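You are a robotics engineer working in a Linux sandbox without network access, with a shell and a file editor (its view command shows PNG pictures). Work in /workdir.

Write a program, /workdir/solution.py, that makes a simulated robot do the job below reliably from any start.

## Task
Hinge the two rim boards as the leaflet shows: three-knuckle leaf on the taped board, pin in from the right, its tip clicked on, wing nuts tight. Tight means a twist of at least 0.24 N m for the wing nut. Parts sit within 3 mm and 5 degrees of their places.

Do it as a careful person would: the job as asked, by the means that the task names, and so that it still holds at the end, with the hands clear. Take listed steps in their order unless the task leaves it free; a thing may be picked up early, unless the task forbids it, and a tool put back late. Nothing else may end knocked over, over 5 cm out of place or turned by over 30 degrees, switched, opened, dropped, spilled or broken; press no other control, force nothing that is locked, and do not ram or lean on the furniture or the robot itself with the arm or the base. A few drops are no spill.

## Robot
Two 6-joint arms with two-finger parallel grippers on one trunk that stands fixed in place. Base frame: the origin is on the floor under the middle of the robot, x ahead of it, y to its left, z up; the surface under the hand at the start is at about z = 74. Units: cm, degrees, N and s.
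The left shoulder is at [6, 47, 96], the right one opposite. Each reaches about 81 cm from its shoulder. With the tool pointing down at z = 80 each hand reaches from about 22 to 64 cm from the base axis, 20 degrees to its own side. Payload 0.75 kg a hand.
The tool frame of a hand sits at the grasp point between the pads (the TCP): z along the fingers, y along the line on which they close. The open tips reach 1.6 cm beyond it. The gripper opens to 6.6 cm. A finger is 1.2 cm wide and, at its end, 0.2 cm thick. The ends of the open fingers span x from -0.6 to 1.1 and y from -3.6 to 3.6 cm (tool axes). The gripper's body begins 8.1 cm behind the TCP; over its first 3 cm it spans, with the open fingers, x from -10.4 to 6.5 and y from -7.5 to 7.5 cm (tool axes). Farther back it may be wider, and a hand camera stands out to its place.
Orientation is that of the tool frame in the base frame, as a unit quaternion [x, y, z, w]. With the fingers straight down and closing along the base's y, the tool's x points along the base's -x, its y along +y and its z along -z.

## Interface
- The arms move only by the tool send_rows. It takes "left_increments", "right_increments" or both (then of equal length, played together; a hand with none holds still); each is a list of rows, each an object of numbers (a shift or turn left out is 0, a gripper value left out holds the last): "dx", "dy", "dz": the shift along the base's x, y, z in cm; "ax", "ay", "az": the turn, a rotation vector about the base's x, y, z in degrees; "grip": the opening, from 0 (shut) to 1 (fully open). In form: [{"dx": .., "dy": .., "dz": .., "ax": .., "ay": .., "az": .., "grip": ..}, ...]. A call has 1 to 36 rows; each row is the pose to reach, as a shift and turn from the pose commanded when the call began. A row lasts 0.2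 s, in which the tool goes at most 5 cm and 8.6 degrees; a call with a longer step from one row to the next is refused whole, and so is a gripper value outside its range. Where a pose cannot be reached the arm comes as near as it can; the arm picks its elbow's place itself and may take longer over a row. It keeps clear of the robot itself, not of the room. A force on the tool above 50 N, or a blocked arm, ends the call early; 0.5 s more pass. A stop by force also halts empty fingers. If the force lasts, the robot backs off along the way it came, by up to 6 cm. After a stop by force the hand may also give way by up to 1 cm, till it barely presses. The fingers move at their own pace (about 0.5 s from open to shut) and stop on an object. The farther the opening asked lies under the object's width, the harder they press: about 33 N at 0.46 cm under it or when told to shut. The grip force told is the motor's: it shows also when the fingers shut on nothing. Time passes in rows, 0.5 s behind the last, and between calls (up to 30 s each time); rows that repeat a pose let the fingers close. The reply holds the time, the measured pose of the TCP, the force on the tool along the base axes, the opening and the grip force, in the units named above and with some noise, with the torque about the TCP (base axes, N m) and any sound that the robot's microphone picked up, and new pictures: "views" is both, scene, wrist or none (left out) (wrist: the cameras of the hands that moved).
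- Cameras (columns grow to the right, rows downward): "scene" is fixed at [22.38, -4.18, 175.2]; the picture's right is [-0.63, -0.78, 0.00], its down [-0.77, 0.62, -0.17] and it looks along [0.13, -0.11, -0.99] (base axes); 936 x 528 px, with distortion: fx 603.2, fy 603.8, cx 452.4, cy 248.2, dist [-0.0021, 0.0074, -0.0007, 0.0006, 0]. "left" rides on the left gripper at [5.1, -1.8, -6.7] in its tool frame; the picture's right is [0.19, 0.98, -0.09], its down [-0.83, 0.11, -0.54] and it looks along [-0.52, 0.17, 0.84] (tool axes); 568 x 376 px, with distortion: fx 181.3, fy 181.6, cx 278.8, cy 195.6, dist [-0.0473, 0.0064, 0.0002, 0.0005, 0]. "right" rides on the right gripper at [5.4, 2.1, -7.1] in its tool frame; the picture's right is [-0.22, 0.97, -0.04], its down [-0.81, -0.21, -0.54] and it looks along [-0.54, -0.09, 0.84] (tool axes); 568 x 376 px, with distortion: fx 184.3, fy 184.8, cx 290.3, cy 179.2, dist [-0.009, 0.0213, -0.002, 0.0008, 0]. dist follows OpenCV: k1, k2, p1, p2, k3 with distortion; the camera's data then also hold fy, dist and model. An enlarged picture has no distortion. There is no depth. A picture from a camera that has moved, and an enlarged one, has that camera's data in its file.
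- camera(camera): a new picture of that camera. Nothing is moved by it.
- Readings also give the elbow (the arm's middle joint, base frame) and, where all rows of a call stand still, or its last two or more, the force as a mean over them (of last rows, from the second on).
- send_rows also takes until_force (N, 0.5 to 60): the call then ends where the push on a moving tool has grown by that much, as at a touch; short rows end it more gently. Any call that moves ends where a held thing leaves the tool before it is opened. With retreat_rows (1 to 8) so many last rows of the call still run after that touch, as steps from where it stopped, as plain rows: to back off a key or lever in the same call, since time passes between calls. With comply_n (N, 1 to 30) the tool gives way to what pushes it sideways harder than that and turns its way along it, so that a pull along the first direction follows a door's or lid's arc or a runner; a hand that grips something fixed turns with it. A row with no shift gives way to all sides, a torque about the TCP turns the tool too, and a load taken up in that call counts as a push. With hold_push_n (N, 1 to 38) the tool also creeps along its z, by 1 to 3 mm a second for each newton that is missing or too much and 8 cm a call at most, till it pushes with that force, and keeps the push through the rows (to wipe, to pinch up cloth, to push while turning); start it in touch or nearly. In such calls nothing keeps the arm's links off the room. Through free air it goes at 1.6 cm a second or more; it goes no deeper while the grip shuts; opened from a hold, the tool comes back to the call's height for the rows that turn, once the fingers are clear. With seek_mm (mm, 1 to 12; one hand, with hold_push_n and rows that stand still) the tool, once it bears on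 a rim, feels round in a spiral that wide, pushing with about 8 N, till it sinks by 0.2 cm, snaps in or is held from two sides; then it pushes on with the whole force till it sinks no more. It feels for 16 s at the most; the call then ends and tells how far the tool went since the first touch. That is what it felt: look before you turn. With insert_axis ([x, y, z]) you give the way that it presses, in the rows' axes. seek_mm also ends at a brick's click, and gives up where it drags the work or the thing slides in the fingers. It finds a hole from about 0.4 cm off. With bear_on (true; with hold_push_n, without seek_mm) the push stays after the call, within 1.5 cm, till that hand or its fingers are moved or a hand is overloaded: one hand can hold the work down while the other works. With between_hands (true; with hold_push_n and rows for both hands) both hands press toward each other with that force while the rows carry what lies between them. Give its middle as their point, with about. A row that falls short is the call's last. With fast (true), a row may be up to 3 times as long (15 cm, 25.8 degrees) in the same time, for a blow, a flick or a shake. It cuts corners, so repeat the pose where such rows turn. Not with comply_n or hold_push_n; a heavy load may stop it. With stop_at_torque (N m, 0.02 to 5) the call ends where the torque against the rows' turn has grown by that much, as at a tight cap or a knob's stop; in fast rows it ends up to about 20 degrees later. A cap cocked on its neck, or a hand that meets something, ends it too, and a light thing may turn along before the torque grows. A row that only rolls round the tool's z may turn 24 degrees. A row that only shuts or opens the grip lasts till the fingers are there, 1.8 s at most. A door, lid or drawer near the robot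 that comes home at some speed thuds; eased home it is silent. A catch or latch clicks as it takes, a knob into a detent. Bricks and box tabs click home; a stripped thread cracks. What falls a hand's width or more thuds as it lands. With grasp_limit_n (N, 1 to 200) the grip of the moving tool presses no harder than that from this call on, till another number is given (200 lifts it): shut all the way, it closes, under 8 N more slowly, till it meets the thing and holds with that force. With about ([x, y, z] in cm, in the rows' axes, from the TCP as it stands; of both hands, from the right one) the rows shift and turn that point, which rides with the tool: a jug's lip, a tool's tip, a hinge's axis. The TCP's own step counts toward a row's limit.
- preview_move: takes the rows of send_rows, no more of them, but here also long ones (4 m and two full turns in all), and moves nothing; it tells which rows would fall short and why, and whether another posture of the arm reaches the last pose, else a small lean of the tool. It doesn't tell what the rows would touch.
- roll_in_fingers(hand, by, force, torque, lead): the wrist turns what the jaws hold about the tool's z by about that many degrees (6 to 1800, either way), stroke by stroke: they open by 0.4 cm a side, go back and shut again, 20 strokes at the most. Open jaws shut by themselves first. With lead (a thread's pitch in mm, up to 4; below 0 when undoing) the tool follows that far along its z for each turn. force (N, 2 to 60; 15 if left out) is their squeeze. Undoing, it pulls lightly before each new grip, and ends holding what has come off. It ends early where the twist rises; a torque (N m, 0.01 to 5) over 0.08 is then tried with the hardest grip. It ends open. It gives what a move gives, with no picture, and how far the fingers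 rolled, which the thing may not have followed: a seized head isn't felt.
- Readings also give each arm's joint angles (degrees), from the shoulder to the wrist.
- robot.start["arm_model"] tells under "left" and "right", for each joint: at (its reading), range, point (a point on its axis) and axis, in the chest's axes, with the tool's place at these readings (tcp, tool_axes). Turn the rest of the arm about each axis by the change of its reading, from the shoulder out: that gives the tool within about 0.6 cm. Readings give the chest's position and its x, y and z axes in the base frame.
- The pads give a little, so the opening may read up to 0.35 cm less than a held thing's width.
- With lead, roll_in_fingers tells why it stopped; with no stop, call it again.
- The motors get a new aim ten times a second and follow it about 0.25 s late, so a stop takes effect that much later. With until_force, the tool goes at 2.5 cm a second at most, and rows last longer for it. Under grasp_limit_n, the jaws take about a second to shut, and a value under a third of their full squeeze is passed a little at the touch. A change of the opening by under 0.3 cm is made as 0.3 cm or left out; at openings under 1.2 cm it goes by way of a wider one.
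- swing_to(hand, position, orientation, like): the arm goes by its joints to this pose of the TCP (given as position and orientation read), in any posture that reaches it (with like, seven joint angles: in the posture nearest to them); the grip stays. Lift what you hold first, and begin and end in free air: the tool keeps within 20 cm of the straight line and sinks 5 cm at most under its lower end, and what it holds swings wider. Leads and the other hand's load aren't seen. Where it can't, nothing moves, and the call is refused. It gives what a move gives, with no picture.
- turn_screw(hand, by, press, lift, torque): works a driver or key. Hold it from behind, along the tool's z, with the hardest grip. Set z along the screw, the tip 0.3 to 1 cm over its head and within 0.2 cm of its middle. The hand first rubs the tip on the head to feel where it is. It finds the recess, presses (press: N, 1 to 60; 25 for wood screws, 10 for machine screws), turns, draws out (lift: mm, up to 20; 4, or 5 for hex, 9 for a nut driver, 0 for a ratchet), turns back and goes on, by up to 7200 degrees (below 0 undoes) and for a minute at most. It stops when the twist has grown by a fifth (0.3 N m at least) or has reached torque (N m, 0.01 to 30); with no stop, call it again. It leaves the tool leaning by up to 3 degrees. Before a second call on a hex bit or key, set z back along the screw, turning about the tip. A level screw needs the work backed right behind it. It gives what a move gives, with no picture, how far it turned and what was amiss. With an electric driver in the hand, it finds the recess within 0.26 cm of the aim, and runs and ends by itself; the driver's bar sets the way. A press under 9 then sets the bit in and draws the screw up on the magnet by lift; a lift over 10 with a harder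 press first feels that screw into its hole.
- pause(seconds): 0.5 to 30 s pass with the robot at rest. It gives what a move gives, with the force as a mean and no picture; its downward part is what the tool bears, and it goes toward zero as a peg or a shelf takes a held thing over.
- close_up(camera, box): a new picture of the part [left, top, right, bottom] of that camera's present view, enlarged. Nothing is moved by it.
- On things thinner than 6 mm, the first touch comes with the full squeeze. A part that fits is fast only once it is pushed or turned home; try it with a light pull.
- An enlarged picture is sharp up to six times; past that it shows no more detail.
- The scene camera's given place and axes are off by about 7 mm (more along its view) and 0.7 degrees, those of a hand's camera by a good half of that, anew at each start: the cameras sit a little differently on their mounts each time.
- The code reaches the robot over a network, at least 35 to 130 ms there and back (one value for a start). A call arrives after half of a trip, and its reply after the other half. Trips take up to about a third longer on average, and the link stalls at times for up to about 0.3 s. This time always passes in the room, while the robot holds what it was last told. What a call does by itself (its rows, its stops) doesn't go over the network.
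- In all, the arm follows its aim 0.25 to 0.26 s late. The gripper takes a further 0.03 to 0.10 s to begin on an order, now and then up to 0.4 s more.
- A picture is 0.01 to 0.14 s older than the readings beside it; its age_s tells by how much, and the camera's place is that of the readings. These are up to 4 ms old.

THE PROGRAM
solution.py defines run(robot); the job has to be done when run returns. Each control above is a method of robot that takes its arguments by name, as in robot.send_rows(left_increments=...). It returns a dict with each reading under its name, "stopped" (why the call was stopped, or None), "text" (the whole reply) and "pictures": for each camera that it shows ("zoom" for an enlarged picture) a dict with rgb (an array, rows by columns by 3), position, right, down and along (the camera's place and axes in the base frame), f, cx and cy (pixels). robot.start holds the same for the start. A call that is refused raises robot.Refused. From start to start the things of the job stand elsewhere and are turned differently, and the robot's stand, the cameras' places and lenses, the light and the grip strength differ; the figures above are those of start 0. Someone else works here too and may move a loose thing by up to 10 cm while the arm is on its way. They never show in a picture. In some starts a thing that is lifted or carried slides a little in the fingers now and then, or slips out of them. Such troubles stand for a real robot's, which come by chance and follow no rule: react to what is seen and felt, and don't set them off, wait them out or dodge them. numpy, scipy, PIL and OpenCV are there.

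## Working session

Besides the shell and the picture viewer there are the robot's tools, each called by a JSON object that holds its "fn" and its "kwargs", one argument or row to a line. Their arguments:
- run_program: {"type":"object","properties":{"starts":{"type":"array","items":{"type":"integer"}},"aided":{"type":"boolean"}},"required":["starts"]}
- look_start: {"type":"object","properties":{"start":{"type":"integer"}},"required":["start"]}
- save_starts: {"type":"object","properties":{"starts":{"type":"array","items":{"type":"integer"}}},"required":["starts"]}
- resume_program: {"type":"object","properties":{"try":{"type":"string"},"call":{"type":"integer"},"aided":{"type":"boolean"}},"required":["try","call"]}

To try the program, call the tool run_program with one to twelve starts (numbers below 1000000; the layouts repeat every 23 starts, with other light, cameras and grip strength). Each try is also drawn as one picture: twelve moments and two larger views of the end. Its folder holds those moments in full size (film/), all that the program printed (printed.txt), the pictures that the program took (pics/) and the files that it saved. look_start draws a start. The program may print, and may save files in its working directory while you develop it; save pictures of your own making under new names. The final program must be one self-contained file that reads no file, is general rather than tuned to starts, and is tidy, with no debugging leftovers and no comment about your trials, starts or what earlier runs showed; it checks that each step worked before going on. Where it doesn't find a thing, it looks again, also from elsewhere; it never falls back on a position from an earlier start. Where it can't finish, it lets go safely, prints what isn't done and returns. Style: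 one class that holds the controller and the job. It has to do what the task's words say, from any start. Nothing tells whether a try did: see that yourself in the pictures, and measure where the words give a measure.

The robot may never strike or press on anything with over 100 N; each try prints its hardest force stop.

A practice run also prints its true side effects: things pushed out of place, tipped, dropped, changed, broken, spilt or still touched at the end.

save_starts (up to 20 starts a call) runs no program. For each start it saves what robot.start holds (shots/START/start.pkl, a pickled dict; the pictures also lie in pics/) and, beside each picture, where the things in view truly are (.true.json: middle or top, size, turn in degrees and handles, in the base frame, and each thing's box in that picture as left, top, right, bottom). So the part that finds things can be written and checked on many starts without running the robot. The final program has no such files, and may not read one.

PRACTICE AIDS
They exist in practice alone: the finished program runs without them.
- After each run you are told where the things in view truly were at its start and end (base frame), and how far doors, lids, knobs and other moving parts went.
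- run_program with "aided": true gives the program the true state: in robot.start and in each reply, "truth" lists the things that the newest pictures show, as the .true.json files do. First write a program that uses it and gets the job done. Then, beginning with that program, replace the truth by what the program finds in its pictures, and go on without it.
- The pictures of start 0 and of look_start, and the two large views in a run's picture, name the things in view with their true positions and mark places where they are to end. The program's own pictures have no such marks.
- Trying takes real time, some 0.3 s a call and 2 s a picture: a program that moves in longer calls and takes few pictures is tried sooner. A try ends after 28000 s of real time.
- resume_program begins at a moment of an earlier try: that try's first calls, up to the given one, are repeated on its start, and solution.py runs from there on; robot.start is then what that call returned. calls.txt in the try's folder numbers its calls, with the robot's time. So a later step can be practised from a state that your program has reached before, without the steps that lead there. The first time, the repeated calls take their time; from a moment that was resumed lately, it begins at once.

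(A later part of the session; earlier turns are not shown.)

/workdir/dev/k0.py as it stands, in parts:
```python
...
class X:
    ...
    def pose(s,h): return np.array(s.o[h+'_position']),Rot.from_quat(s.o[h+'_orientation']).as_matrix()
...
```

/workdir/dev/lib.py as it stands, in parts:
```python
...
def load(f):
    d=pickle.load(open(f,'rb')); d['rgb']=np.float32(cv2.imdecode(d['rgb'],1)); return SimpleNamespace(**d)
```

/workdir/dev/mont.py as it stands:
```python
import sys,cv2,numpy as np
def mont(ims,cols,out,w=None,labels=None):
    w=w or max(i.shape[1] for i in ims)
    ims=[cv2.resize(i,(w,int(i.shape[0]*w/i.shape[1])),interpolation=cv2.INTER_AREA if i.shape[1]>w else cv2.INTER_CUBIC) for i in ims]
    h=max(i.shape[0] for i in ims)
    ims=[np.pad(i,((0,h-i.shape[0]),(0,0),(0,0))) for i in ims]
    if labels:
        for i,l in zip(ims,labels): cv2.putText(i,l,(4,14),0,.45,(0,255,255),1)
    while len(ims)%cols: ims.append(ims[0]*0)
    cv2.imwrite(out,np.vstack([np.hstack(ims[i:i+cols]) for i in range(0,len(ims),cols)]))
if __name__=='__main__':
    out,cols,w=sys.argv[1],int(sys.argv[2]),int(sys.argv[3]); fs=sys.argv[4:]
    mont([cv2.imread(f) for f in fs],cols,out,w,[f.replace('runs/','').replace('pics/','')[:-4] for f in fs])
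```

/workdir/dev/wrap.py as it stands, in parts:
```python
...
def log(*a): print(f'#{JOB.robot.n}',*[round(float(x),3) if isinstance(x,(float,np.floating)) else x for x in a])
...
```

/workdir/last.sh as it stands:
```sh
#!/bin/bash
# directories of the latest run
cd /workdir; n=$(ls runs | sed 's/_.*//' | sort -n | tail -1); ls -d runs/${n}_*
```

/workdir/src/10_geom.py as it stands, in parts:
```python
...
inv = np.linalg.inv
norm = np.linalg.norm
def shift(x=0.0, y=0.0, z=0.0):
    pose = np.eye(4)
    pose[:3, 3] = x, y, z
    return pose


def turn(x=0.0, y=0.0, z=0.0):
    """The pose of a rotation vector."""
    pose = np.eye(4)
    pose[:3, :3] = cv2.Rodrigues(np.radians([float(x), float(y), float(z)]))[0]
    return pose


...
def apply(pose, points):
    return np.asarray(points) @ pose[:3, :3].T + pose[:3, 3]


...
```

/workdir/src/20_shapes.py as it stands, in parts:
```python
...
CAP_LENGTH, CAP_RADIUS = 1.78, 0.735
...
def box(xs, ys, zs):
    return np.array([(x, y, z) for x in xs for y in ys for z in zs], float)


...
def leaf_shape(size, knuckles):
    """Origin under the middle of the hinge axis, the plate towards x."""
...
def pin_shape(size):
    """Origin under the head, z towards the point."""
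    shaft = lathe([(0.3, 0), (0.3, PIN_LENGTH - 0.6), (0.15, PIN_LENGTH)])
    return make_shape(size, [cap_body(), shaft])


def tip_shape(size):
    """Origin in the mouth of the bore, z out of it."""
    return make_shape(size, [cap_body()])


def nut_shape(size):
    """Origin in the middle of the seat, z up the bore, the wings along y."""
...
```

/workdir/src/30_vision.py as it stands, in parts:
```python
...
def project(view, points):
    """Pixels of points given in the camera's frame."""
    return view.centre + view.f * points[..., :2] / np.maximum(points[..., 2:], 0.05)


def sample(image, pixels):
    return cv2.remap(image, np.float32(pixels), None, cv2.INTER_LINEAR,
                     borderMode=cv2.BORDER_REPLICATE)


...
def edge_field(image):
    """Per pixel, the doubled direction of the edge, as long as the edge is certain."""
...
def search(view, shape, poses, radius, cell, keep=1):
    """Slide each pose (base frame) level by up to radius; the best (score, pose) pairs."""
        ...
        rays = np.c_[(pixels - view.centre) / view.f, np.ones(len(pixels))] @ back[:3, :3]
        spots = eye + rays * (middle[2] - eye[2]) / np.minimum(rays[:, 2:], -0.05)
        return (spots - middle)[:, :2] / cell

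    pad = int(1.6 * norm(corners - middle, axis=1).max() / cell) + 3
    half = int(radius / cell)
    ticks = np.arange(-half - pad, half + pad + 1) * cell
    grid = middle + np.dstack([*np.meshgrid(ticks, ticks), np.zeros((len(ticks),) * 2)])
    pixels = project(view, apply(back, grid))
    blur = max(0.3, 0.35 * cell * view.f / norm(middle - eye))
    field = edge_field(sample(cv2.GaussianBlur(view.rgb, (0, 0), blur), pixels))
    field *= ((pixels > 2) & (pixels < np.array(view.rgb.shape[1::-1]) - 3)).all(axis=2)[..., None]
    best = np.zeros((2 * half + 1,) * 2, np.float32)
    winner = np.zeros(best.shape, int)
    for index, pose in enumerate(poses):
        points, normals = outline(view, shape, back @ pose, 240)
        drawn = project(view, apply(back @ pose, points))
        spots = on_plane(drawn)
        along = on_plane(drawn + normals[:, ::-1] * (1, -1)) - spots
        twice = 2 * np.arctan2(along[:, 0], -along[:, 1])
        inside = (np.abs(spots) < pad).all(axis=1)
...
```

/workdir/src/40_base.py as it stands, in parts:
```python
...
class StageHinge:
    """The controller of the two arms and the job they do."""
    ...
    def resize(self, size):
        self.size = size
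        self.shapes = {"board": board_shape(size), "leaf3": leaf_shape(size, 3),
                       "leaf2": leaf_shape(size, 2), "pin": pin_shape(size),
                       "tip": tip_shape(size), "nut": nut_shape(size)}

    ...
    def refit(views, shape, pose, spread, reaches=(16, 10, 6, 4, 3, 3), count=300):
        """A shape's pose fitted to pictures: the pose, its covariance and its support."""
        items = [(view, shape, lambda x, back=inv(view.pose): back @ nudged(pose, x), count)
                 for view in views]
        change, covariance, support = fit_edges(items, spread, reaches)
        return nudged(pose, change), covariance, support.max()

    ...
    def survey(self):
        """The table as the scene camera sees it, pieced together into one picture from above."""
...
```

{"fn": "run_program", "kwargs": {
  "starts": [0,1,3,8,11,12],
  "aided": true
}}

```text
start 0: the program ran to its end; ended at 160 s after 78 calls; force stops 0; side effects: none; picture: runs/020_start0/film.png
truly, at the start (base frame, cm): three-knuckle stage hinge leaf middle [39.2, 6.2, 76.5], turned 98.0 degrees; two-knuckle stage hinge leaf middle [49.8, 1.9, 76.5], turned 103.0 degrees; ball-head pin middle [32.1, -16.1, 75.4], turned -29.0 degrees; pin tip middle [38.1, -4.3, 74.7], turned 93.0 degrees; wing nut middle [38.1, -30.6, 74.6], turned 141.0 degrees; wing nut middle [27.6, -30.3, 74.6], turned 11.0 degrees; wing nut middle [46.8, -37.0, 74.6], turned -66.0 degrees; wing nut middle [51.3, -44.2, 74.6], turned -33.0 degrees; pin rest middle [32.0, -16.3, 74.9], turned -119.0 degrees; leaf rest middle [45.0, 3.4, 74.9], turned -110.0 degrees; cross screwdriver middle [47.0, 15.8, 75.4], turned -44.0 degrees; cross-head screw middle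 [54.7, 22.8, 75.9], turned -79.0 degrees; wedge middle [44.0, 30.8, 74.8], turned -55.0 degrees; cross-head screw middle [58.0, 23.4, 75.9], turned -79.0 degrees; screw block middle [59.7, 23.7, 74.9], turned -79.0 degrees
truly, at the end (base frame, cm): three-knuckle stage hinge leaf middle [39.2, 6.2, 76.5], turned 98.0 degrees; two-knuckle stage hinge leaf middle [49.8, 1.9, 76.5], turned 103.0 degrees; ball-head pin middle [32.1, -16.1, 75.4], turned -29.0 degrees; pin tip middle [38.1, -4.3, 74.7], turned 93.0 degrees; wing nut middle [38.1, -30.6, 74.6], turned 141.0 degrees; wing nut middle [27.6, -30.3, 74.6], turned 11.0 degrees; wing nut middle [46.8, -37.0, 74.6], turned -66.0 degrees; wing nut middle [51.3, -44.2, 74.6], turned -33.0 degrees; eye hook middle [45.6, 45.9, 76.1], turned -51.0 degrees; wedge middle [44.0, 30.8, 74.8], turned -55.0 degrees; pin rest middle [32.0, -16.3, 74.9], turned -119.0 degrees; hanger block middle [63.4, 51.5, 78.2], turned 167.0 degrees; cross-head screw middle [54.7, 22.8, 75.9], turned -79.0 degrees

start 1: the program ran to its end; ended at 173 s after 78 calls; force stops 0; side effects: none; picture: runs/020_start1/film.png
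truly, at the start (base frame, cm): three-knuckle stage hinge leaf middle [43.2, 21.3, 76.7], turned -55.0 degrees; two-knuckle stage hinge leaf middle [55.3, 18.2, 76.7], turned 89.0 degrees; ball-head pin middle [29.5, -1.2, 75.7], turned -4.0 degrees; pin tip middle [35.8, 11.2, 75.1], turned -10.0 degrees; wing nut middle [30.2, -11.8, 74.8], turned 17.0 degrees; wing nut middle [35.1, -18.7, 74.8], turned 77.0 degrees; wing nut middle [40.1, -9.8, 74.8], turned -75.0 degrees; wing nut middle [39.3, -22.1, 74.8], turned -93.0 degrees; pin rest middle [29.4, -1.5, 75.1], turned -94.0 degrees; leaf rest middle [49.5, 19.5, 75.1], turned -108.0 degrees; cross screwdriver middle [49.4, 30.1, 75.7], turned -14.0 degrees; leaflet middle [66.5, -3.2, 86.8], turned -104.0 degrees; cross-head screw middle [52.8, 36.7, 76.1], turned -100.0 degrees; cross-head screw middle [56.2, 36.1, 76.1], turned -100.0 degrees
truly, at the end (base frame, cm): three-knuckle stage hinge leaf middle [43.2, 21.3, 76.7], turned -55.0 degrees; two-knuckle stage hinge leaf middle [55.3, 18.2, 76.7], turned 89.0 degrees; ball-head pin middle [29.5, -1.2, 75.7], turned -4.0 degrees; pin tip middle [35.8, 11.2, 75.1], turned -10.0 degrees; wing nut middle [30.2, -11.8, 74.8], turned 17.0 degrees; wing nut middle [35.1, -18.7, 74.8], turned 77.0 degrees; wing nut middle [40.1, -9.8, 74.8], turned -75.0 degrees; wing nut middle [39.3, -22.1, 74.8], turned -93.0 degrees; wedge middle [47.3, 47.1, 75.0], turned -7.0 degrees; eye hook middle [46.9, 61.3, 76.3], turned -62.0 degrees; cross-head screw middle [52.8, 36.7, 76.1], turned -100.0 degrees; cross screwdriver middle [49.4, 30.1, 75.7], turned -14.0 degrees; cross-head screw middle [56.2, 36.1, 76.1], turned -100.0 degrees; screw block middle [58.0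, 35.8, 75.1], turned -100.0 degrees; cross-head screw middle [59.7, 35.5, 76.1], turned -100.0 degrees; leaf rest middle [49.5, 19.5, 75.1], turned -108.0 degrees

start 3: the program ran to its end; ended at 184 s after 85 calls; force stops 0; side effects: none; picture: runs/020_start3/film.png
truly, at the start (base frame, cm): three-knuckle stage hinge leaf middle [36.3, 24.9, 76.8], turned -56.0 degrees; two-knuckle stage hinge leaf middle [46.2, 27.0, 76.8], turned 76.0 degrees; ball-head pin middle [40.4, -15.1, 75.8], turned 1.0 degrees; pin tip middle [35.9, 5.9, 75.1], turned 147.0 degrees; wing nut middle [50.2, -16.9, 75.0], turned -45.0 degrees; wing nut middle [32.1, -9.4, 75.2], turned -50.0 degrees; wing nut middle [59.3, -9.6, 75.0], turned 49.0 degrees; wing nut middle [64.7, -19.3, 75.0], turned 33.0 degrees; pin rest middle [40.4, -15.4, 75.3], turned -89.0 degrees; leaf rest middle [41.4, 25.7, 75.2], turned -84.0 degrees; cross screwdriver middle [39.8, 34.1, 75.8], turned 10.0 degrees; screw block middle [40.5, 44.2, 75.3], turned -81.0 degrees
truly, at the end (base frame, cm): three-knuckle stage hinge leaf middle [36.3, 24.9, 76.8], turned -56.0 degrees; two-knuckle stage hinge leaf middle [46.2, 27.0, 76.8], turned 76.0 degrees; ball-head pin middle [40.4, -15.1, 75.8], turned 1.0 degrees; pin tip middle [35.9, 5.9, 75.1], turned 147.0 degrees; wing nut middle [50.2, -16.9, 75.0], turned -45.0 degrees; wing nut middle [32.1, -9.4, 75.2], turned -50.0 degrees; wing nut middle [59.3, -9.6, 75.0], turned 49.0 degrees; wing nut middle [64.7, -19.3, 75.0], turned 33.0 degrees; cross-head screw middle [35.5, 43.4, 76.2], turned -81.0 degrees; wedge middle [30.2, 54.5, 75.2], turned 25.0 degrees; cross-head screw middle [38.8, 43.9, 76.2], turned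 -81.0 degrees; cross-head screw middle [42.1, 44.4, 76.2], turned -81.0 degrees; screw block middle [40.5, 44.2, 75.3], turned -81.0 degrees; cross-head screw middle [45.5, 44.9, 76.2], turned -81.0 degrees; cross screwdriver middle [39.8, 34.1, 75.8], turned 10.0 degrees; eye hook middle [28.2, 67.2, 76.4], turned -77.0 degrees

start 8: the program ran to its end; ended at 173 s after 78 calls; force stops 0; side effects: none; picture: runs/020_start8/film.png
truly, at the start (base frame, cm): three-knuckle stage hinge leaf middle [35.0, 25.6, 77.1], turned -102.0 degrees; two-knuckle stage hinge leaf middle [46.4, 25.2, 77.1], turned 76.0 degrees; ball-head pin middle [32.2, 0.8, 76.1], turned -14.0 degrees; pin tip middle [28.1, -8.3, 75.4], turned 118.0 degrees; wing nut middle [47.3, -10.9, 75.3], turned -45.0 degrees; wing nut middle [33.3, -8.9, 75.3], turned -75.0 degrees; wing nut middle [41.9, -5.3, 75.5], turned -168.0 degrees; wing nut middle [40.6, -10.9, 75.3], turned -20.0 degrees; leaf rest middle [40.3, 25.1, 75.5], turned -96.0 degrees; pin rest middle [32.1, 0.6, 75.6], turned -104.0 degrees; cross screwdriver middle [44.3, 34.1, 76.1], turned 0.0 degrees; cross-head screw middle [39.4, 42.2, 76.6], turned -98.0 degrees; cross-head screw middle [42.8, 41.7, 76.6], turned -98.0 degrees; cross-head screw middle [36.0, 42.6, 76.6], turned -98.0 degrees; cross-head screw middle [46.1, 41.3, 76.6], turned -98.0 degrees; screw block middle [41.1, 41.9, 75.6], turned -98.0 degrees
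truly, at the end (base frame, cm): three-knuckle stage hinge leaf middle [35.0, 25.6, 77.1], turned -102.0 degrees; two-knuckle stage hinge leaf middle [46.4, 25.2, 77.1], turned 76.0 degrees; ball-head pin middle [32.2, 0.8, 76.1], turned -14.0 degrees; pin tip middle [28.1, -8.3, 75.4], turned 118.0 degrees; wing nut middle [47.3, -10.9, 75.3], turned -45.0 degrees; wing nut middle [33.3, -8.9, 75.3], turned -75.0 degrees; wing nut middle [41.9, -5.3, 75.5], turned -168.0 degrees; wing nut middle [40.6, -10.9, 75.3], turned -20.0 degrees; cross-head screw middle [36.0, 42.6, 76.6], turned -98.0 degrees; wedge middle [32.1, 50.9, 75.5], turned 19.0 degrees; cross-head screw middle [39.4, 42.2, 76.6], turned -98.0 degrees; cross-head screw middle [42.8, 41.7, 76.6], turned -98.0 degrees; screw block middle [41.1, 41.9, 75.6], turned -98.0 degrees; cross-head screw middle [46.1, 41.3, 76.6], turned -98.0 degrees; cross screwdriver middle [44.3, 34.1, 76.1], turned 0.0 degrees; eye hook middle [22.7, 70.4, 76.8], turned -112.0 degrees

start 11: the program ran to its end; ended at 165 s after 78 calls; force stops 0; side effects: none; picture: runs/020_start11/film.png
truly, at the start (base frame, cm): three-knuckle stage hinge leaf middle [42.8, 12.8, 76.5], turned 101.0 degrees; two-knuckle stage hinge leaf middle [52.8, 20.3, 76.5], turned -63.0 degrees; ball-head pin middle [32.2, -12.2, 75.5], turned -176.0 degrees; pin tip middle [33.6, 4.6, 74.9], turned -140.0 degrees; wing nut middle [39.1, -9.4, 74.6], turned 30.0 degrees; wing nut middle [47.7, -19.7, 74.6], turned -180.0 degrees; wing nut middle [54.3, -13.9, 74.6], turned 160.0 degrees; wing nut middle [43.4, -17.1, 74.6], turned -89.0 degrees; pin rest middle [32.3, -12.4, 74.9], turned -86.0 degrees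; leaf rest middle [48.0, 16.4, 74.8], turned -55.0 degrees; cross screwdriver middle [48.0, 30.3, 75.5], turned -6.0 degrees
truly, at the end (base frame, cm): three-knuckle stage hinge leaf middle [42.8, 12.8, 76.5], turned 101.0 degrees; two-knuckle stage hinge leaf middle [52.8, 20.3, 76.5], turned -63.0 degrees; ball-head pin middle [32.2, -12.2, 75.5], turned -176.0 degrees; pin tip middle [33.6, 4.6, 74.9], turned -140.0 degrees; wing nut middle [39.1, -9.4, 74.6], turned 30.0 degrees; wing nut middle [47.7, -19.7, 74.6], turned -180.0 degrees; wing nut middle [54.3, -13.9, 74.6], turned 160.0 degrees; wing nut middle [43.4, -17.1, 74.6], turned -89.0 degrees; wedge middle [43.5, 44.5, 74.8], turned -29.0 degrees; eye hook middle [39.3, 67.2, 76.2], turned -79.0 degrees; cross screwdriver middle [48.0, 30.3, 75.5], turned -6.0 degrees; cross-head screw middle [53.1, 39.0, 76.0], turned -84.0 degrees; cross-head screw middle [56.8, 39.4, 76.0], turned -84.0 degrees; screw block middle [58.6, 39.6, 75.0], turned -84.0 degrees; cross-head screw middle [60.5, 39.8, 76.0], turned -84.0 degrees; pin rest middle [32.3, -12.4, 74.9], turned -86.0 degrees

start 12: the program ran to its end; ended at 171 s after 78 calls; force stops 0; side effects: none; picture: runs/020_start12/film.png
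truly, at the start (base frame, cm): three-knuckle stage hinge leaf middle [55.6, 16.9, 77.2], turned -131.0 degrees; two-knuckle stage hinge leaf middle [67.2, 16.4, 77.2], turned 83.0 degrees; ball-head pin middle [37.4, -13.0, 76.2], turned -6.0 degrees; pin tip middle [46.0, 7.1, 75.6], turned -65.0 degrees; wing nut middle [49.1, -16.9, 75.4], turned -118.0 degrees; wing nut middle [41.7, -24.3, 75.4], turned -6.0 degrees; wing nut middle [56.0, -14.1, 75.4], turned 40.0 degrees; wing nut middle [60.1, -30.0, 75.4], turned -174.0 degrees; pin rest middle [37.6, -13.6, 75.7], turned -148.0 degrees; cross screwdriver middle [57.6, 26.1, 76.2], turned -11.0 degrees; leaf rest middle [62.0, 16.3, 75.6], turned -93.0 degrees; cross-head screw middle [54.1, 35.8, 76.7], turned -114.0 degrees; cross-head screw middle [57.3, 34.4, 76.7], turned -114.0 degrees; cross-head screw middle [60.5, 33.0, 76.7], turned -114.0 degrees; screw block middle [58.9, 33.7, 75.7], turned -114.0 degrees
truly, at the end (base frame, cm): three-knuckle stage hinge leaf middle [55.6, 16.9, 77.2], turned -131.0 degrees; two-knuckle stage hinge leaf middle [67.2, 16.4, 77.2], turned 83.0 degrees; ball-head pin middle [37.4, -13.0, 76.2], turned -6.0 degrees; pin tip middle [46.0, 7.1, 75.6], turned -65.0 degrees; wing nut middle [49.1, -16.9, 75.4], turned -118.0 degrees; wing nut middle [41.7, -24.3, 75.4], turned -6.0 degrees; wing nut middle [56.0, -14.1, 75.4], turned 40.0 degrees; wing nut middle [60.1, -30.0, 75.4], turned -174.0 degrees; wedge middle [48.5, 43.4, 75.6], turned 21.0 degrees; cross-head screw middle [54.1, 35.8, 76.7], turned -114.0 degrees; cross-head screw middle [57.3, 34.4, 76.7], turned -114.0 degrees; eye hook middle [53.0, 66.7, 76.9], turned -72.0 degrees; screw block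 middle [58.9, 33.7, 75.7], turned -114.0 degrees; pin rest middle [37.6, -13.6, 75.7], turned -148.0 degrees; cross-head screw middle [60.5, 33.0, 76.7], turned -114.0 degrees; cross screwdriver middle [57.6, 26.1, 76.2], turned -11.0 degrees
```

```bash
cd /workdir && for d in $(./last.sh); do echo $d; cat $d/out.txt | tr -s ' ' | cut -c1-200; done; cd dev; python3 - <<'E'
from lib import *
mont([pickle.load(open(f,'rb'))[0].rgb[:,:,::-1] for f in sorted(glob.glob('../runs/020*/survey.pkl'))],2,'a.jpg',750)
E
```

```text
runs/020_start0
#67 [ 47.16 -15.67 77.52] -11.934 0.992 22
#67 [ 1.54 -0.39 0.79 -2.59 1.79 0.44 0.02 -0.17 -0.16] [ 0.37 -0.68 -0.83 0.02 -0.13 0.05] [ 0.08 0.01 -0.03 0. -0.11 0.04] True
#67 [-0.14 -0.13 0.58 2.28 -1.95 0.59 -0. 0.15 -0.05] [ 0.02 -0.66 0.9 -0.14 -0.01 0.04] [ 0.01 0.04 -0.13 -0.04 0.02 -0.09] True
#67 rms [0.03 0.04 0.03 0.27 0.15 0.19] max [0.09 0.09 0.07 0.49 0.35 0.4 ]
#69 scene [ 0.31 0.76 -0.46 0. 0. 0.93]
#78 table 73.952 [73.9] [[1.5, 1.5, 11.6]]
#78 CHECKPOINT cal t 157.9 real 188
runs/020_start1
#67 [45.59 -1.51 78.08] -14.08 1.027 24
#67 [-0. 0.29 -0.7 -0.38 0.73 -3.46 -0.02 0.11 -0.07] [ 0.21 -0.36 -0.06 -0.04 -0.43 -0.07] [ 0.04 0.05 -0.15 -0. -0.04 0. ] True
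#67 [ 0.21 0.33 -0.64 -0.2 0.59 0.96 -0.1 0.25 0.21] [-0.15 -0.49 0.43 -0.11 0.36 0.06] [-0.02 0.09 -0.23 0.03 0.1 -0.04] True
#67 rms [0.03 0.02 0.04 0.2 0.12 0.1 ] max [0.13 0.05 0.09 0.33 0.38 0.23]
#69 scene [-0.29 0.74 0.27 0. 0. -0.38]
#78 table 74.381 [74.2] [[1.5, 1.5, 12.0]]
#78 CHECKPOINT cal t 171.0 real 215
runs/020_start11
#67 [52.49 -1.07 77.62] -4.428 1.062 24
#67 [ 0.37 -0.31 0.66 -2.11 -0.84 -2.35 0.21 -0.22 -0.11] [-0.01 -0.23 0.07 -0.29 -0.41 -0.04] [-0.07 0. -0.07 0.05 -0.04 0.06] True
#67 [-2.11 -0.13 0.57 4.54 1.62 -2.82 -0.02 -0.27 -0.08] [-0.36 -0.2 0.47 -0.12 0.24 -0.07] [-0.02 0.11 -0.05 0.04 -0.03 -0.11] True
#67 rms [0.03 0.03 0.03 0.22 0.1 0.15] max [0.1 0.08 0.08 0.4 0.27 0.33]
#69 scene [-0.56 -0.77 -0.61 0. 0. 0.03]
#78 table 73.801 [73.9] [[1.6, 1.6, 12.4]]
#78 CHECKPOINT cal t 161.9 real 183
runs/020_start12
#67 [54.89 -5.32 78.55] -9.01 1.019 24
#67 [ 0.7 -0.12 -0.11 -2.85 0.92 0.62 -0.08 0.06 -0.01] [ 0.22 -0.12 -0.28 0.28 -0.01 -0.01] [-0.13 -0.09 -0.25 0.1 0.01 -0. ] True
#67 [ 1.33 0.43 -0.24 -4.23 1.49 1.5 -0.19 0.29 -0.01] [ 0.34 0.04 0.48 0.24 -0.05 0.03] [-0.05 0.18 -0.01 0.04 -0.03 -0.11] True
#67 rms [0.03 0.03 0.03 0.18 0.15 0.09] max [0.13 0.07 0.07 0.41 0.47 0.24]
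#69 scene [-1.02 0.36 -1.26 0. 0. 0.06]
#78 table 74.878 [74.7] [[1.5, 1.5, 11.9]]
#78 CHECKPOINT cal t 169.3 real 210
runs/020_start3
#74 [48.95 3.29 78.03] 9.712 0.966 24
#74 [ 1.37 -0.05 0.02 -4.3 0.11 1.16 0. -0.17 -0.5 ] [-0.13 -0.11 0.12 -0.7 0.29 -0.01] [-0.11 0.1 -0.25 0.06 0.02 -0.13] True
#74 [ 1.74 0.41 0.2 -6.01 -0.81 2.12 0.05 -0.07 -0.24] [-0.35 -0.11 0.3 -0.18 -0.28 0.01] [-0.04 0.13 -0.24 0.07 0.15 -0.04] True
#74 rms [0.03 0.02 0.03 0.27 0.21 0.09] max [0.1 0.05 0.1 0.71 0.4 0.21]
#76 scene [ 0. 0. 0. 0. -0. 0.]
#85 table 74.552 [] [[1.4, 1.4, 11.3]]
#85 CHECKPOINT cal t 181.6 real 222
runs/020_start8
#67 [47.32 4.23 78.51] 7.796 0.996 22
#67 [-1.4 0.24 -0.41 3.62 -0.7 1.77 0.08 -0.37 -0.61] [ 0.09 -0.13 -0.39 -0.11 0.02 0.02] [-0.11 0.06 -0.2 0.01 0.05 0.02] True
#67 [ 0.89 0.48 -0.53 -2.89 -0.33 -0.23 -0.07 0.13 -0.5 ] [-0.41 0.35 0.1 -0.05 -0.04 -0.05] [-0.07 0.02 -0.19 0.07 0.1 0.12] True
#67 rms [0.04 0.03 0.02 0.26 0.11 0.11] max [0.09 0.06 0.05 0.56 0.24 0.26]
#69 scene [-0.97 2.36 1.6 0. 0. -0.84]
#78 table 74.928 [] [[1.5, 1.5, 11.6]]
#78 CHECKPOINT cal t 170.1 real 209
```

View /workdir/dev/a.jpg

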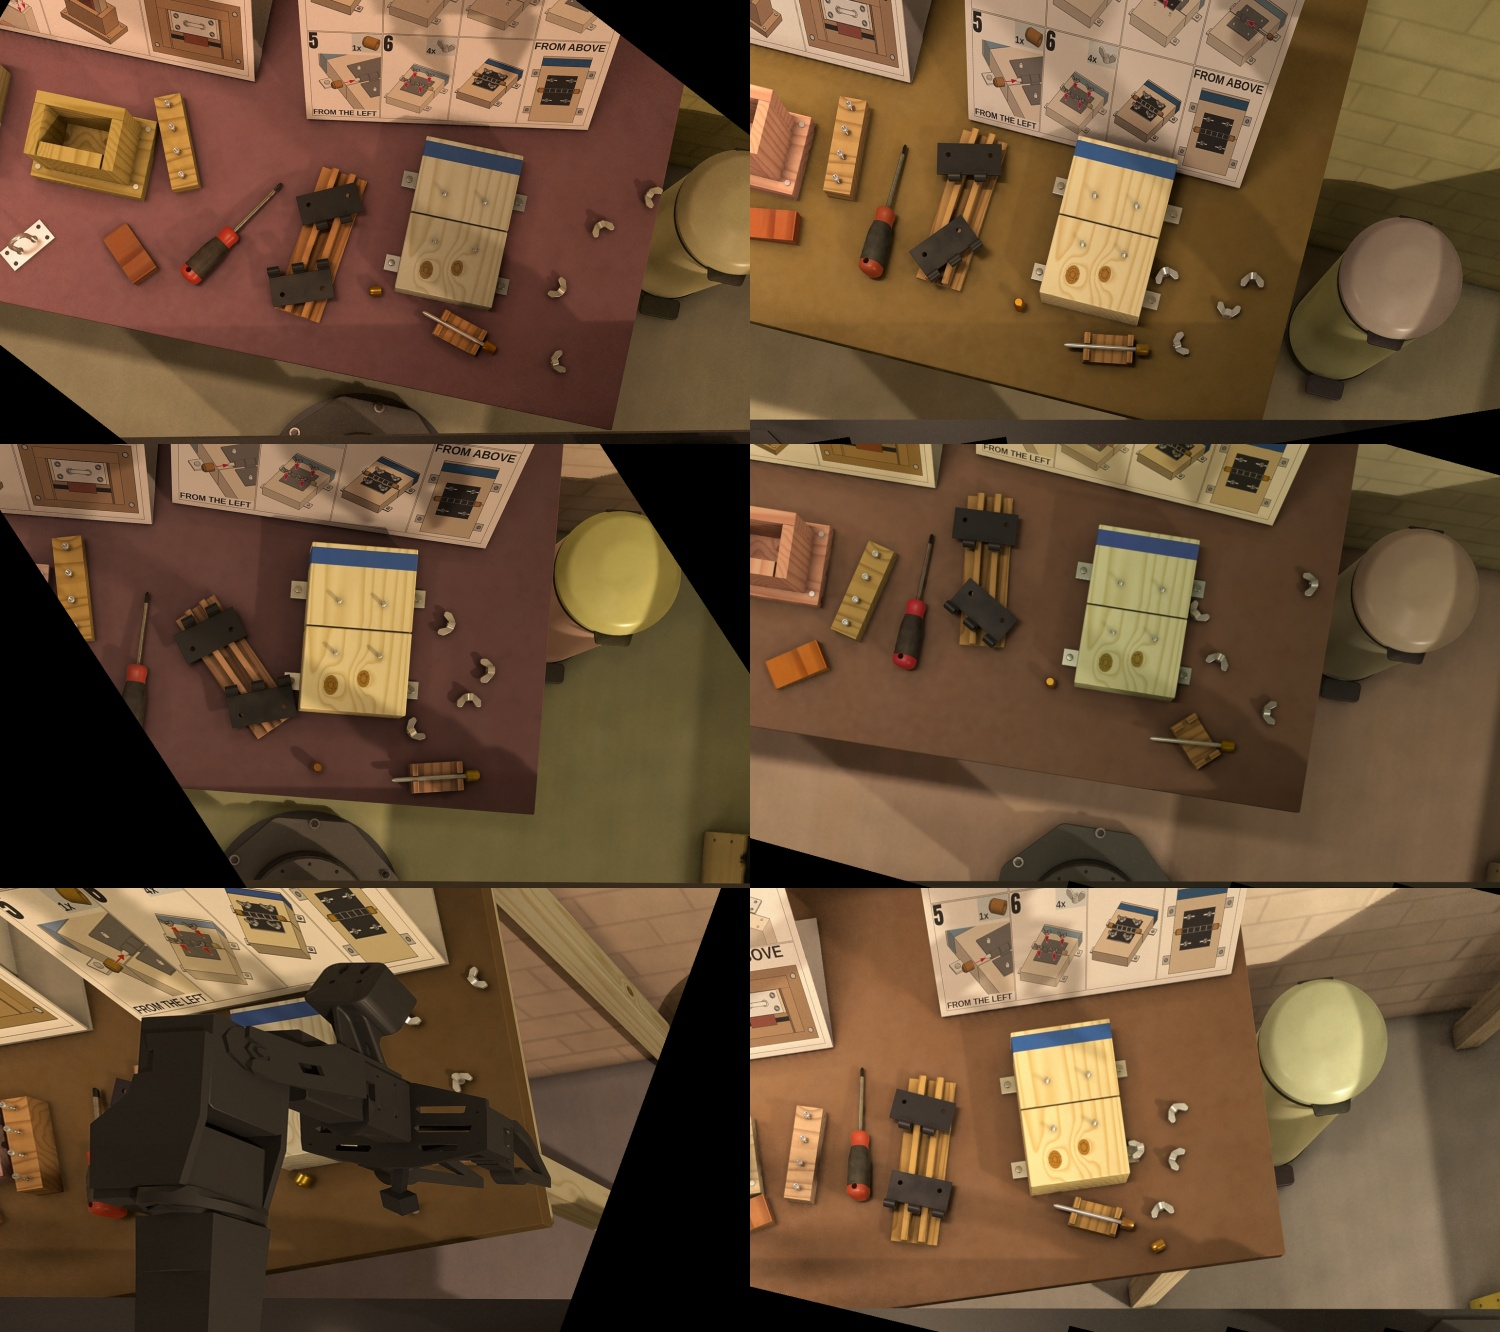

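```bash
cd /workdir && cat >> src/20_shapes.py <<'E'


def stances(kind, size):
    """The ways a part rests on a level surface, with its middle over the origin."""
    if kind == "nut":
        poses = [shift(-0.8, 0, 0.62) @ turn(y=93), np.eye(4)]
    elif kind == "tip":
        poses = [shift(CAP_LENGTH / 2, 0, CAP_RADIUS) @ turn(y=90), turn(y=180)]
    elif kind == "pin":
        poses = [shift(-4, 0, CAP_RADIUS) @ turn(y=92)]
    else:
        poses = [shift(-2.2)]
    return [shift(*pose[:3, 3] * (size - 1)) @ pose for pose in poses]
E
cat >> src/30_vision.py <<'E'


def from_above(view, points, cell):
    """The picture's colours at a grid of points, and which of them it covers."""
    seen = apply(inv(view.pose), points)
    pixels = project(view, seen)
    inside = ((pixels > 2) & (pixels < np.array(view.rgb.shape[1::-1]) - 3)).all(axis=-1)
    blur = 0.35 * cell * view.f / np.median(seen[inside][:, 2]) if inside.any() else 1
    return sample(cv2.GaussianBlur(view.rgb, (0, 0), max(0.3, blur)), pixels), inside


def hue(rgb):
    """Two colour ratios that do not change with brightness."""
    return np.diff(np.log(rgb + 6), axis=-1)


def colour_of(view, shape, pose):
    """The median colour over a shape's first body."""
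    corners = shape.solids[0][0]
    points = np.array([corners.mean(axis=0) * (1 - k) + corners * k for k in (0.2, 0.4, 0.6, 0.8)])
    return np.median(sample(view.rgb, project(view, apply(inv(view.pose) @ pose, points))), (0, 1))
E
python3 - <<'E'
s=open('/workdir/src/30_vision.py').read()
a=s.index('    pixels = project(view, apply(back, grid))'); b=s.index('    best = np.zeros((2 * half')
s=s[:a]+'''    image, covered = from_above(view, grid, cell)
    field = edge_field(image) * covered[..., None]
'''+s[b:]
open('/workdir/src/30_vision.py','w').write(s)
E
cd dev && cat > t5.py <<'E'
from lib import *
N={'leaf3':'three-kn','leaf2':'two-kn','pin':'ball-head','tip':'pin tip','nut':'wing nut'}
ims=[]
for r in (0,1,8,11,12):
    _,board,size,tr=pickle.load(open(f'../runs/020_start{r}/survey.pkl','rb')); table=board[2,3]-3.7*size
    V=[load(f) for f in sorted(glob.glob(f'../runs/020_start{r}/v/*.pkl'))[-8:]]
    S={"leaf3": leaf_shape(size, 3),"leaf2": leaf_shape(size, 2), "pin": pin_shape(size),"tip": tip_shape(size), "nut": nut_shape(size)}
    for kind,(lift,step,cell) in dict(leaf3=(1.8,6,.22),leaf2=(1.8,6,.22),pin=(.9,4,.2),tip=(0,15,.12),nut=(0,12,.12)).items():
        H=[];t=time.time()
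        for v,spot in zip(V,box((36, 60), (-40, -16, 8, 32), [table+lift])):
            poses=[shift(*spot)@turn(z=y)@s for s in stances(kind,size) for y in range(0,360,step)]
            H+=[(s,T,v) for s,T in search(v,S[kind],poses,13,cell,4)]
        H.sort(key=lambda h:-h[0]); out=[]; K=[]
        for s,T,v in H[:9]:
            if any(norm(T[:3,3]-k)<1.5 for k in K): continue
            K.append(T[:3,3])
            T,_,sup=StageHinge.refit([v],S[kind],T,[.3,.3,.1,2,2,6],(4,3,2,2))
            c=apply(T,np.vstack([b for b,_ in S[kind].solids])); c=(c.max(0)+c.min(0))/2
            d=min([norm(c[:2]-x['middle'][:2]) for x in tr if N[kind] in x['name']]+[9])
            col=colour_of(v,S[kind],T)
            out.append(f"{'+' if d<1.2 else '-'}{s*100:.0f}/{sup*100:.0f}/{-hue(col).sum()*10:.0f}")
        print(r,kind,' '.join(out[:7 if kind=='nut' else 4]),round(time.time()-t,1))
E
python3 t5.py
```

```text
Traceback (most recent call last):
  File "/workdir/dev/t5.py", line 19, in <module>
    d=min([norm(c[:2]-x['middle'][:2]) for x in tr if N[kind] in x['name']]+[9])
                      ~^^^^^^^^^^
KeyError: 'middle'
```

```bash
cd /workdir/dev && python3 -c "
from lib import *
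print(pickle.load(open('../runs/020_start0/survey.pkl','rb'))[3][4])"; cat >> lib.py <<'E'
def truth(start):
    T={};N={'three':'leaf3','two-k':'leaf2','ball-':'pin','pin t':'tip','wing ':'nut'}
    for l in open('/workdir/dev/all.txt').read().split('-- ')[1+start%23].split('\n')[1:]:
        l=l.strip()
        if l[:5] in N: T.setdefault(N[l[:5]],[]).append(np.array(l.split('|')[0].split()[-3:],float))
    return T
E
sed -i "s/d=min(.*/d=min(norm(c[:2]-x[:2]) for x in truth(r)[kind])/" t5.py; python3 t5.py
```

```text
{'name': 'wing nut', 'centre': [38.1, -30.6, 74.6], 'size': [3.2, 1.2, 1.8], 'yaw': 141.0, 'tilt': 90, 'foot_top_z': [73.9, 75.2]}
0 leaf3 +50/70/5 -36/38/12 -36/37/5 -36/29/11 1.9
0 leaf2 +46/62/5 -40/44/13 -40/40/11 -39/47/11 1.8
0 pin +70/46/25 -64/74/6 -64/75/7 -62/35/7 3.7
0 tip +81/70/20 -67/57/11 -66/58/25 -63/46/14 1.9
0 nut +64/88/6 +64/62/5 +62/86/5 +51/66/6 -40/36/8 -39/37/8 -37/33/16 2.5
1 leaf3 +48/67/4 -36/39/5 -35/46/9 -33/45/9 1.8
1 leaf2 +42/72/4 -42/59/4 -39/48/9 -38/45/9 1.8
1 pin +69/41/18 -63/55/6 -62/41/15 -62/61/4 3.5
1 tip +82/56/18 -79/54/13 -72/43/13 -63/60/18 1.8
1 nut +61/74/3 +60/79/3 +60/68/3 +57/74/3 -40/42/16 -40/41/5 -39/50/4 2.2
8 leaf3 +49/69/3 -31/37/5 -30/55/3 -30/43/6 1.8
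8 leaf2 +48/71/3 -41/52/3 -37/46/7 +35/53/3 1.7
8 pin +69/28/13 -65/75/6 -64/75/8 -62/73/6 3.4
8 tip -87/48/14 +79/39/15 -75/42/15 -62/81/4 1.8
8 nut +67/81/3 +63/88/3 +62/83/2 -41/17/8 -40/25/16 -40/39/1 +39/36/3 2.5
11 leaf3 +44/59/4 -37/24/7 -34/24/7 -32/44/7 2.0
11 leaf2 +40/69/4 -38/43/11 -35/48/4 -33/53/11 1.9
11 pin -67/73/6 +67/64/21 -67/73/6 -64/72/6 3.8
11 tip +86/46/13 -81/65/21 -68/56/14 -62/68/10 1.8
11 nut +67/79/5 +63/72/5 +63/76/5 +62/83/4 -44/44/4 -44/44/8 -42/44/4 2.3
12 leaf3 +51/71/3 -35/60/2 -33/46/9 -32/42/9 1.7
12 leaf2 +48/71/2 -46/51/3 +38/52/2 -38/28/16 1.7
12 pin +76/50/26 -67/74/4 -64/72/5 -63/75/7 3.6
12 tip +89/22/13 -81/49/11 -71/42/11 -70/49/26 1.8
12 nut +62/77/3 +58/67/3 +55/73/3 +53/67/4 -48/39/14 -43/24/7 -42/37/10 2.4
```

```bash
cd /workdir/dev && cat > t6.py <<'E'
from lib import *
ims=[]
for r in (0,1,3,8,11,12):
    _,board,size,tr=pickle.load(open(f'../runs/020_start{r}/survey.pkl','rb')); table=board[2,3]-3.7*size
    V=[load(f) for f in sorted(glob.glob(f'../runs/020_start{r}/v/*.pkl'))[-8:]]
    xs,ys=np.arange(80,16,-.25),np.arange(50,-58,-.25)
    grid=np.dstack([*np.meshgrid(xs,ys,indexing='ij'),np.full((len(xs),len(ys)),table)])
    L=apply(inv(board),grid); ringm=(L[...,0]>-19)&(L[...,0]<9)&(abs(L[...,1])<20)&((abs(L[...,1])>9)|(L[...,0]<-12))
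    I=[from_above(v,grid,.25) for v in V]
    col=np.median(np.vstack([im[c&ringm] for im,c in I]),0); bare=0
    for im,c in I:
        e=norm(edge_field(im),axis=2); b=np.log((im.sum(2)+10)/(col.sum()+10))
        bare=bare|(c&(norm(hue(im)-hue(col),axis=2)<.16+.12*abs(b))&(e<.3)&(b<.55)&(b>-.9))
    clut=cv2.morphologyEx(np.uint8(~bare.astype(bool)),cv2.MORPH_OPEN,np.ones((4,4)))
    o=cv2.resize(_.rgb[:,:,::-1],bare.shape[::-1],interpolation=cv2.INTER_AREA); o[bare==0,0]=160; o[clut>0,0]=255; o[clut>0,1]=200
    ims.append(o)
mont(ims,3,'a.jpg',460)
E
python3 t6.py
```

```text
(no output)
```

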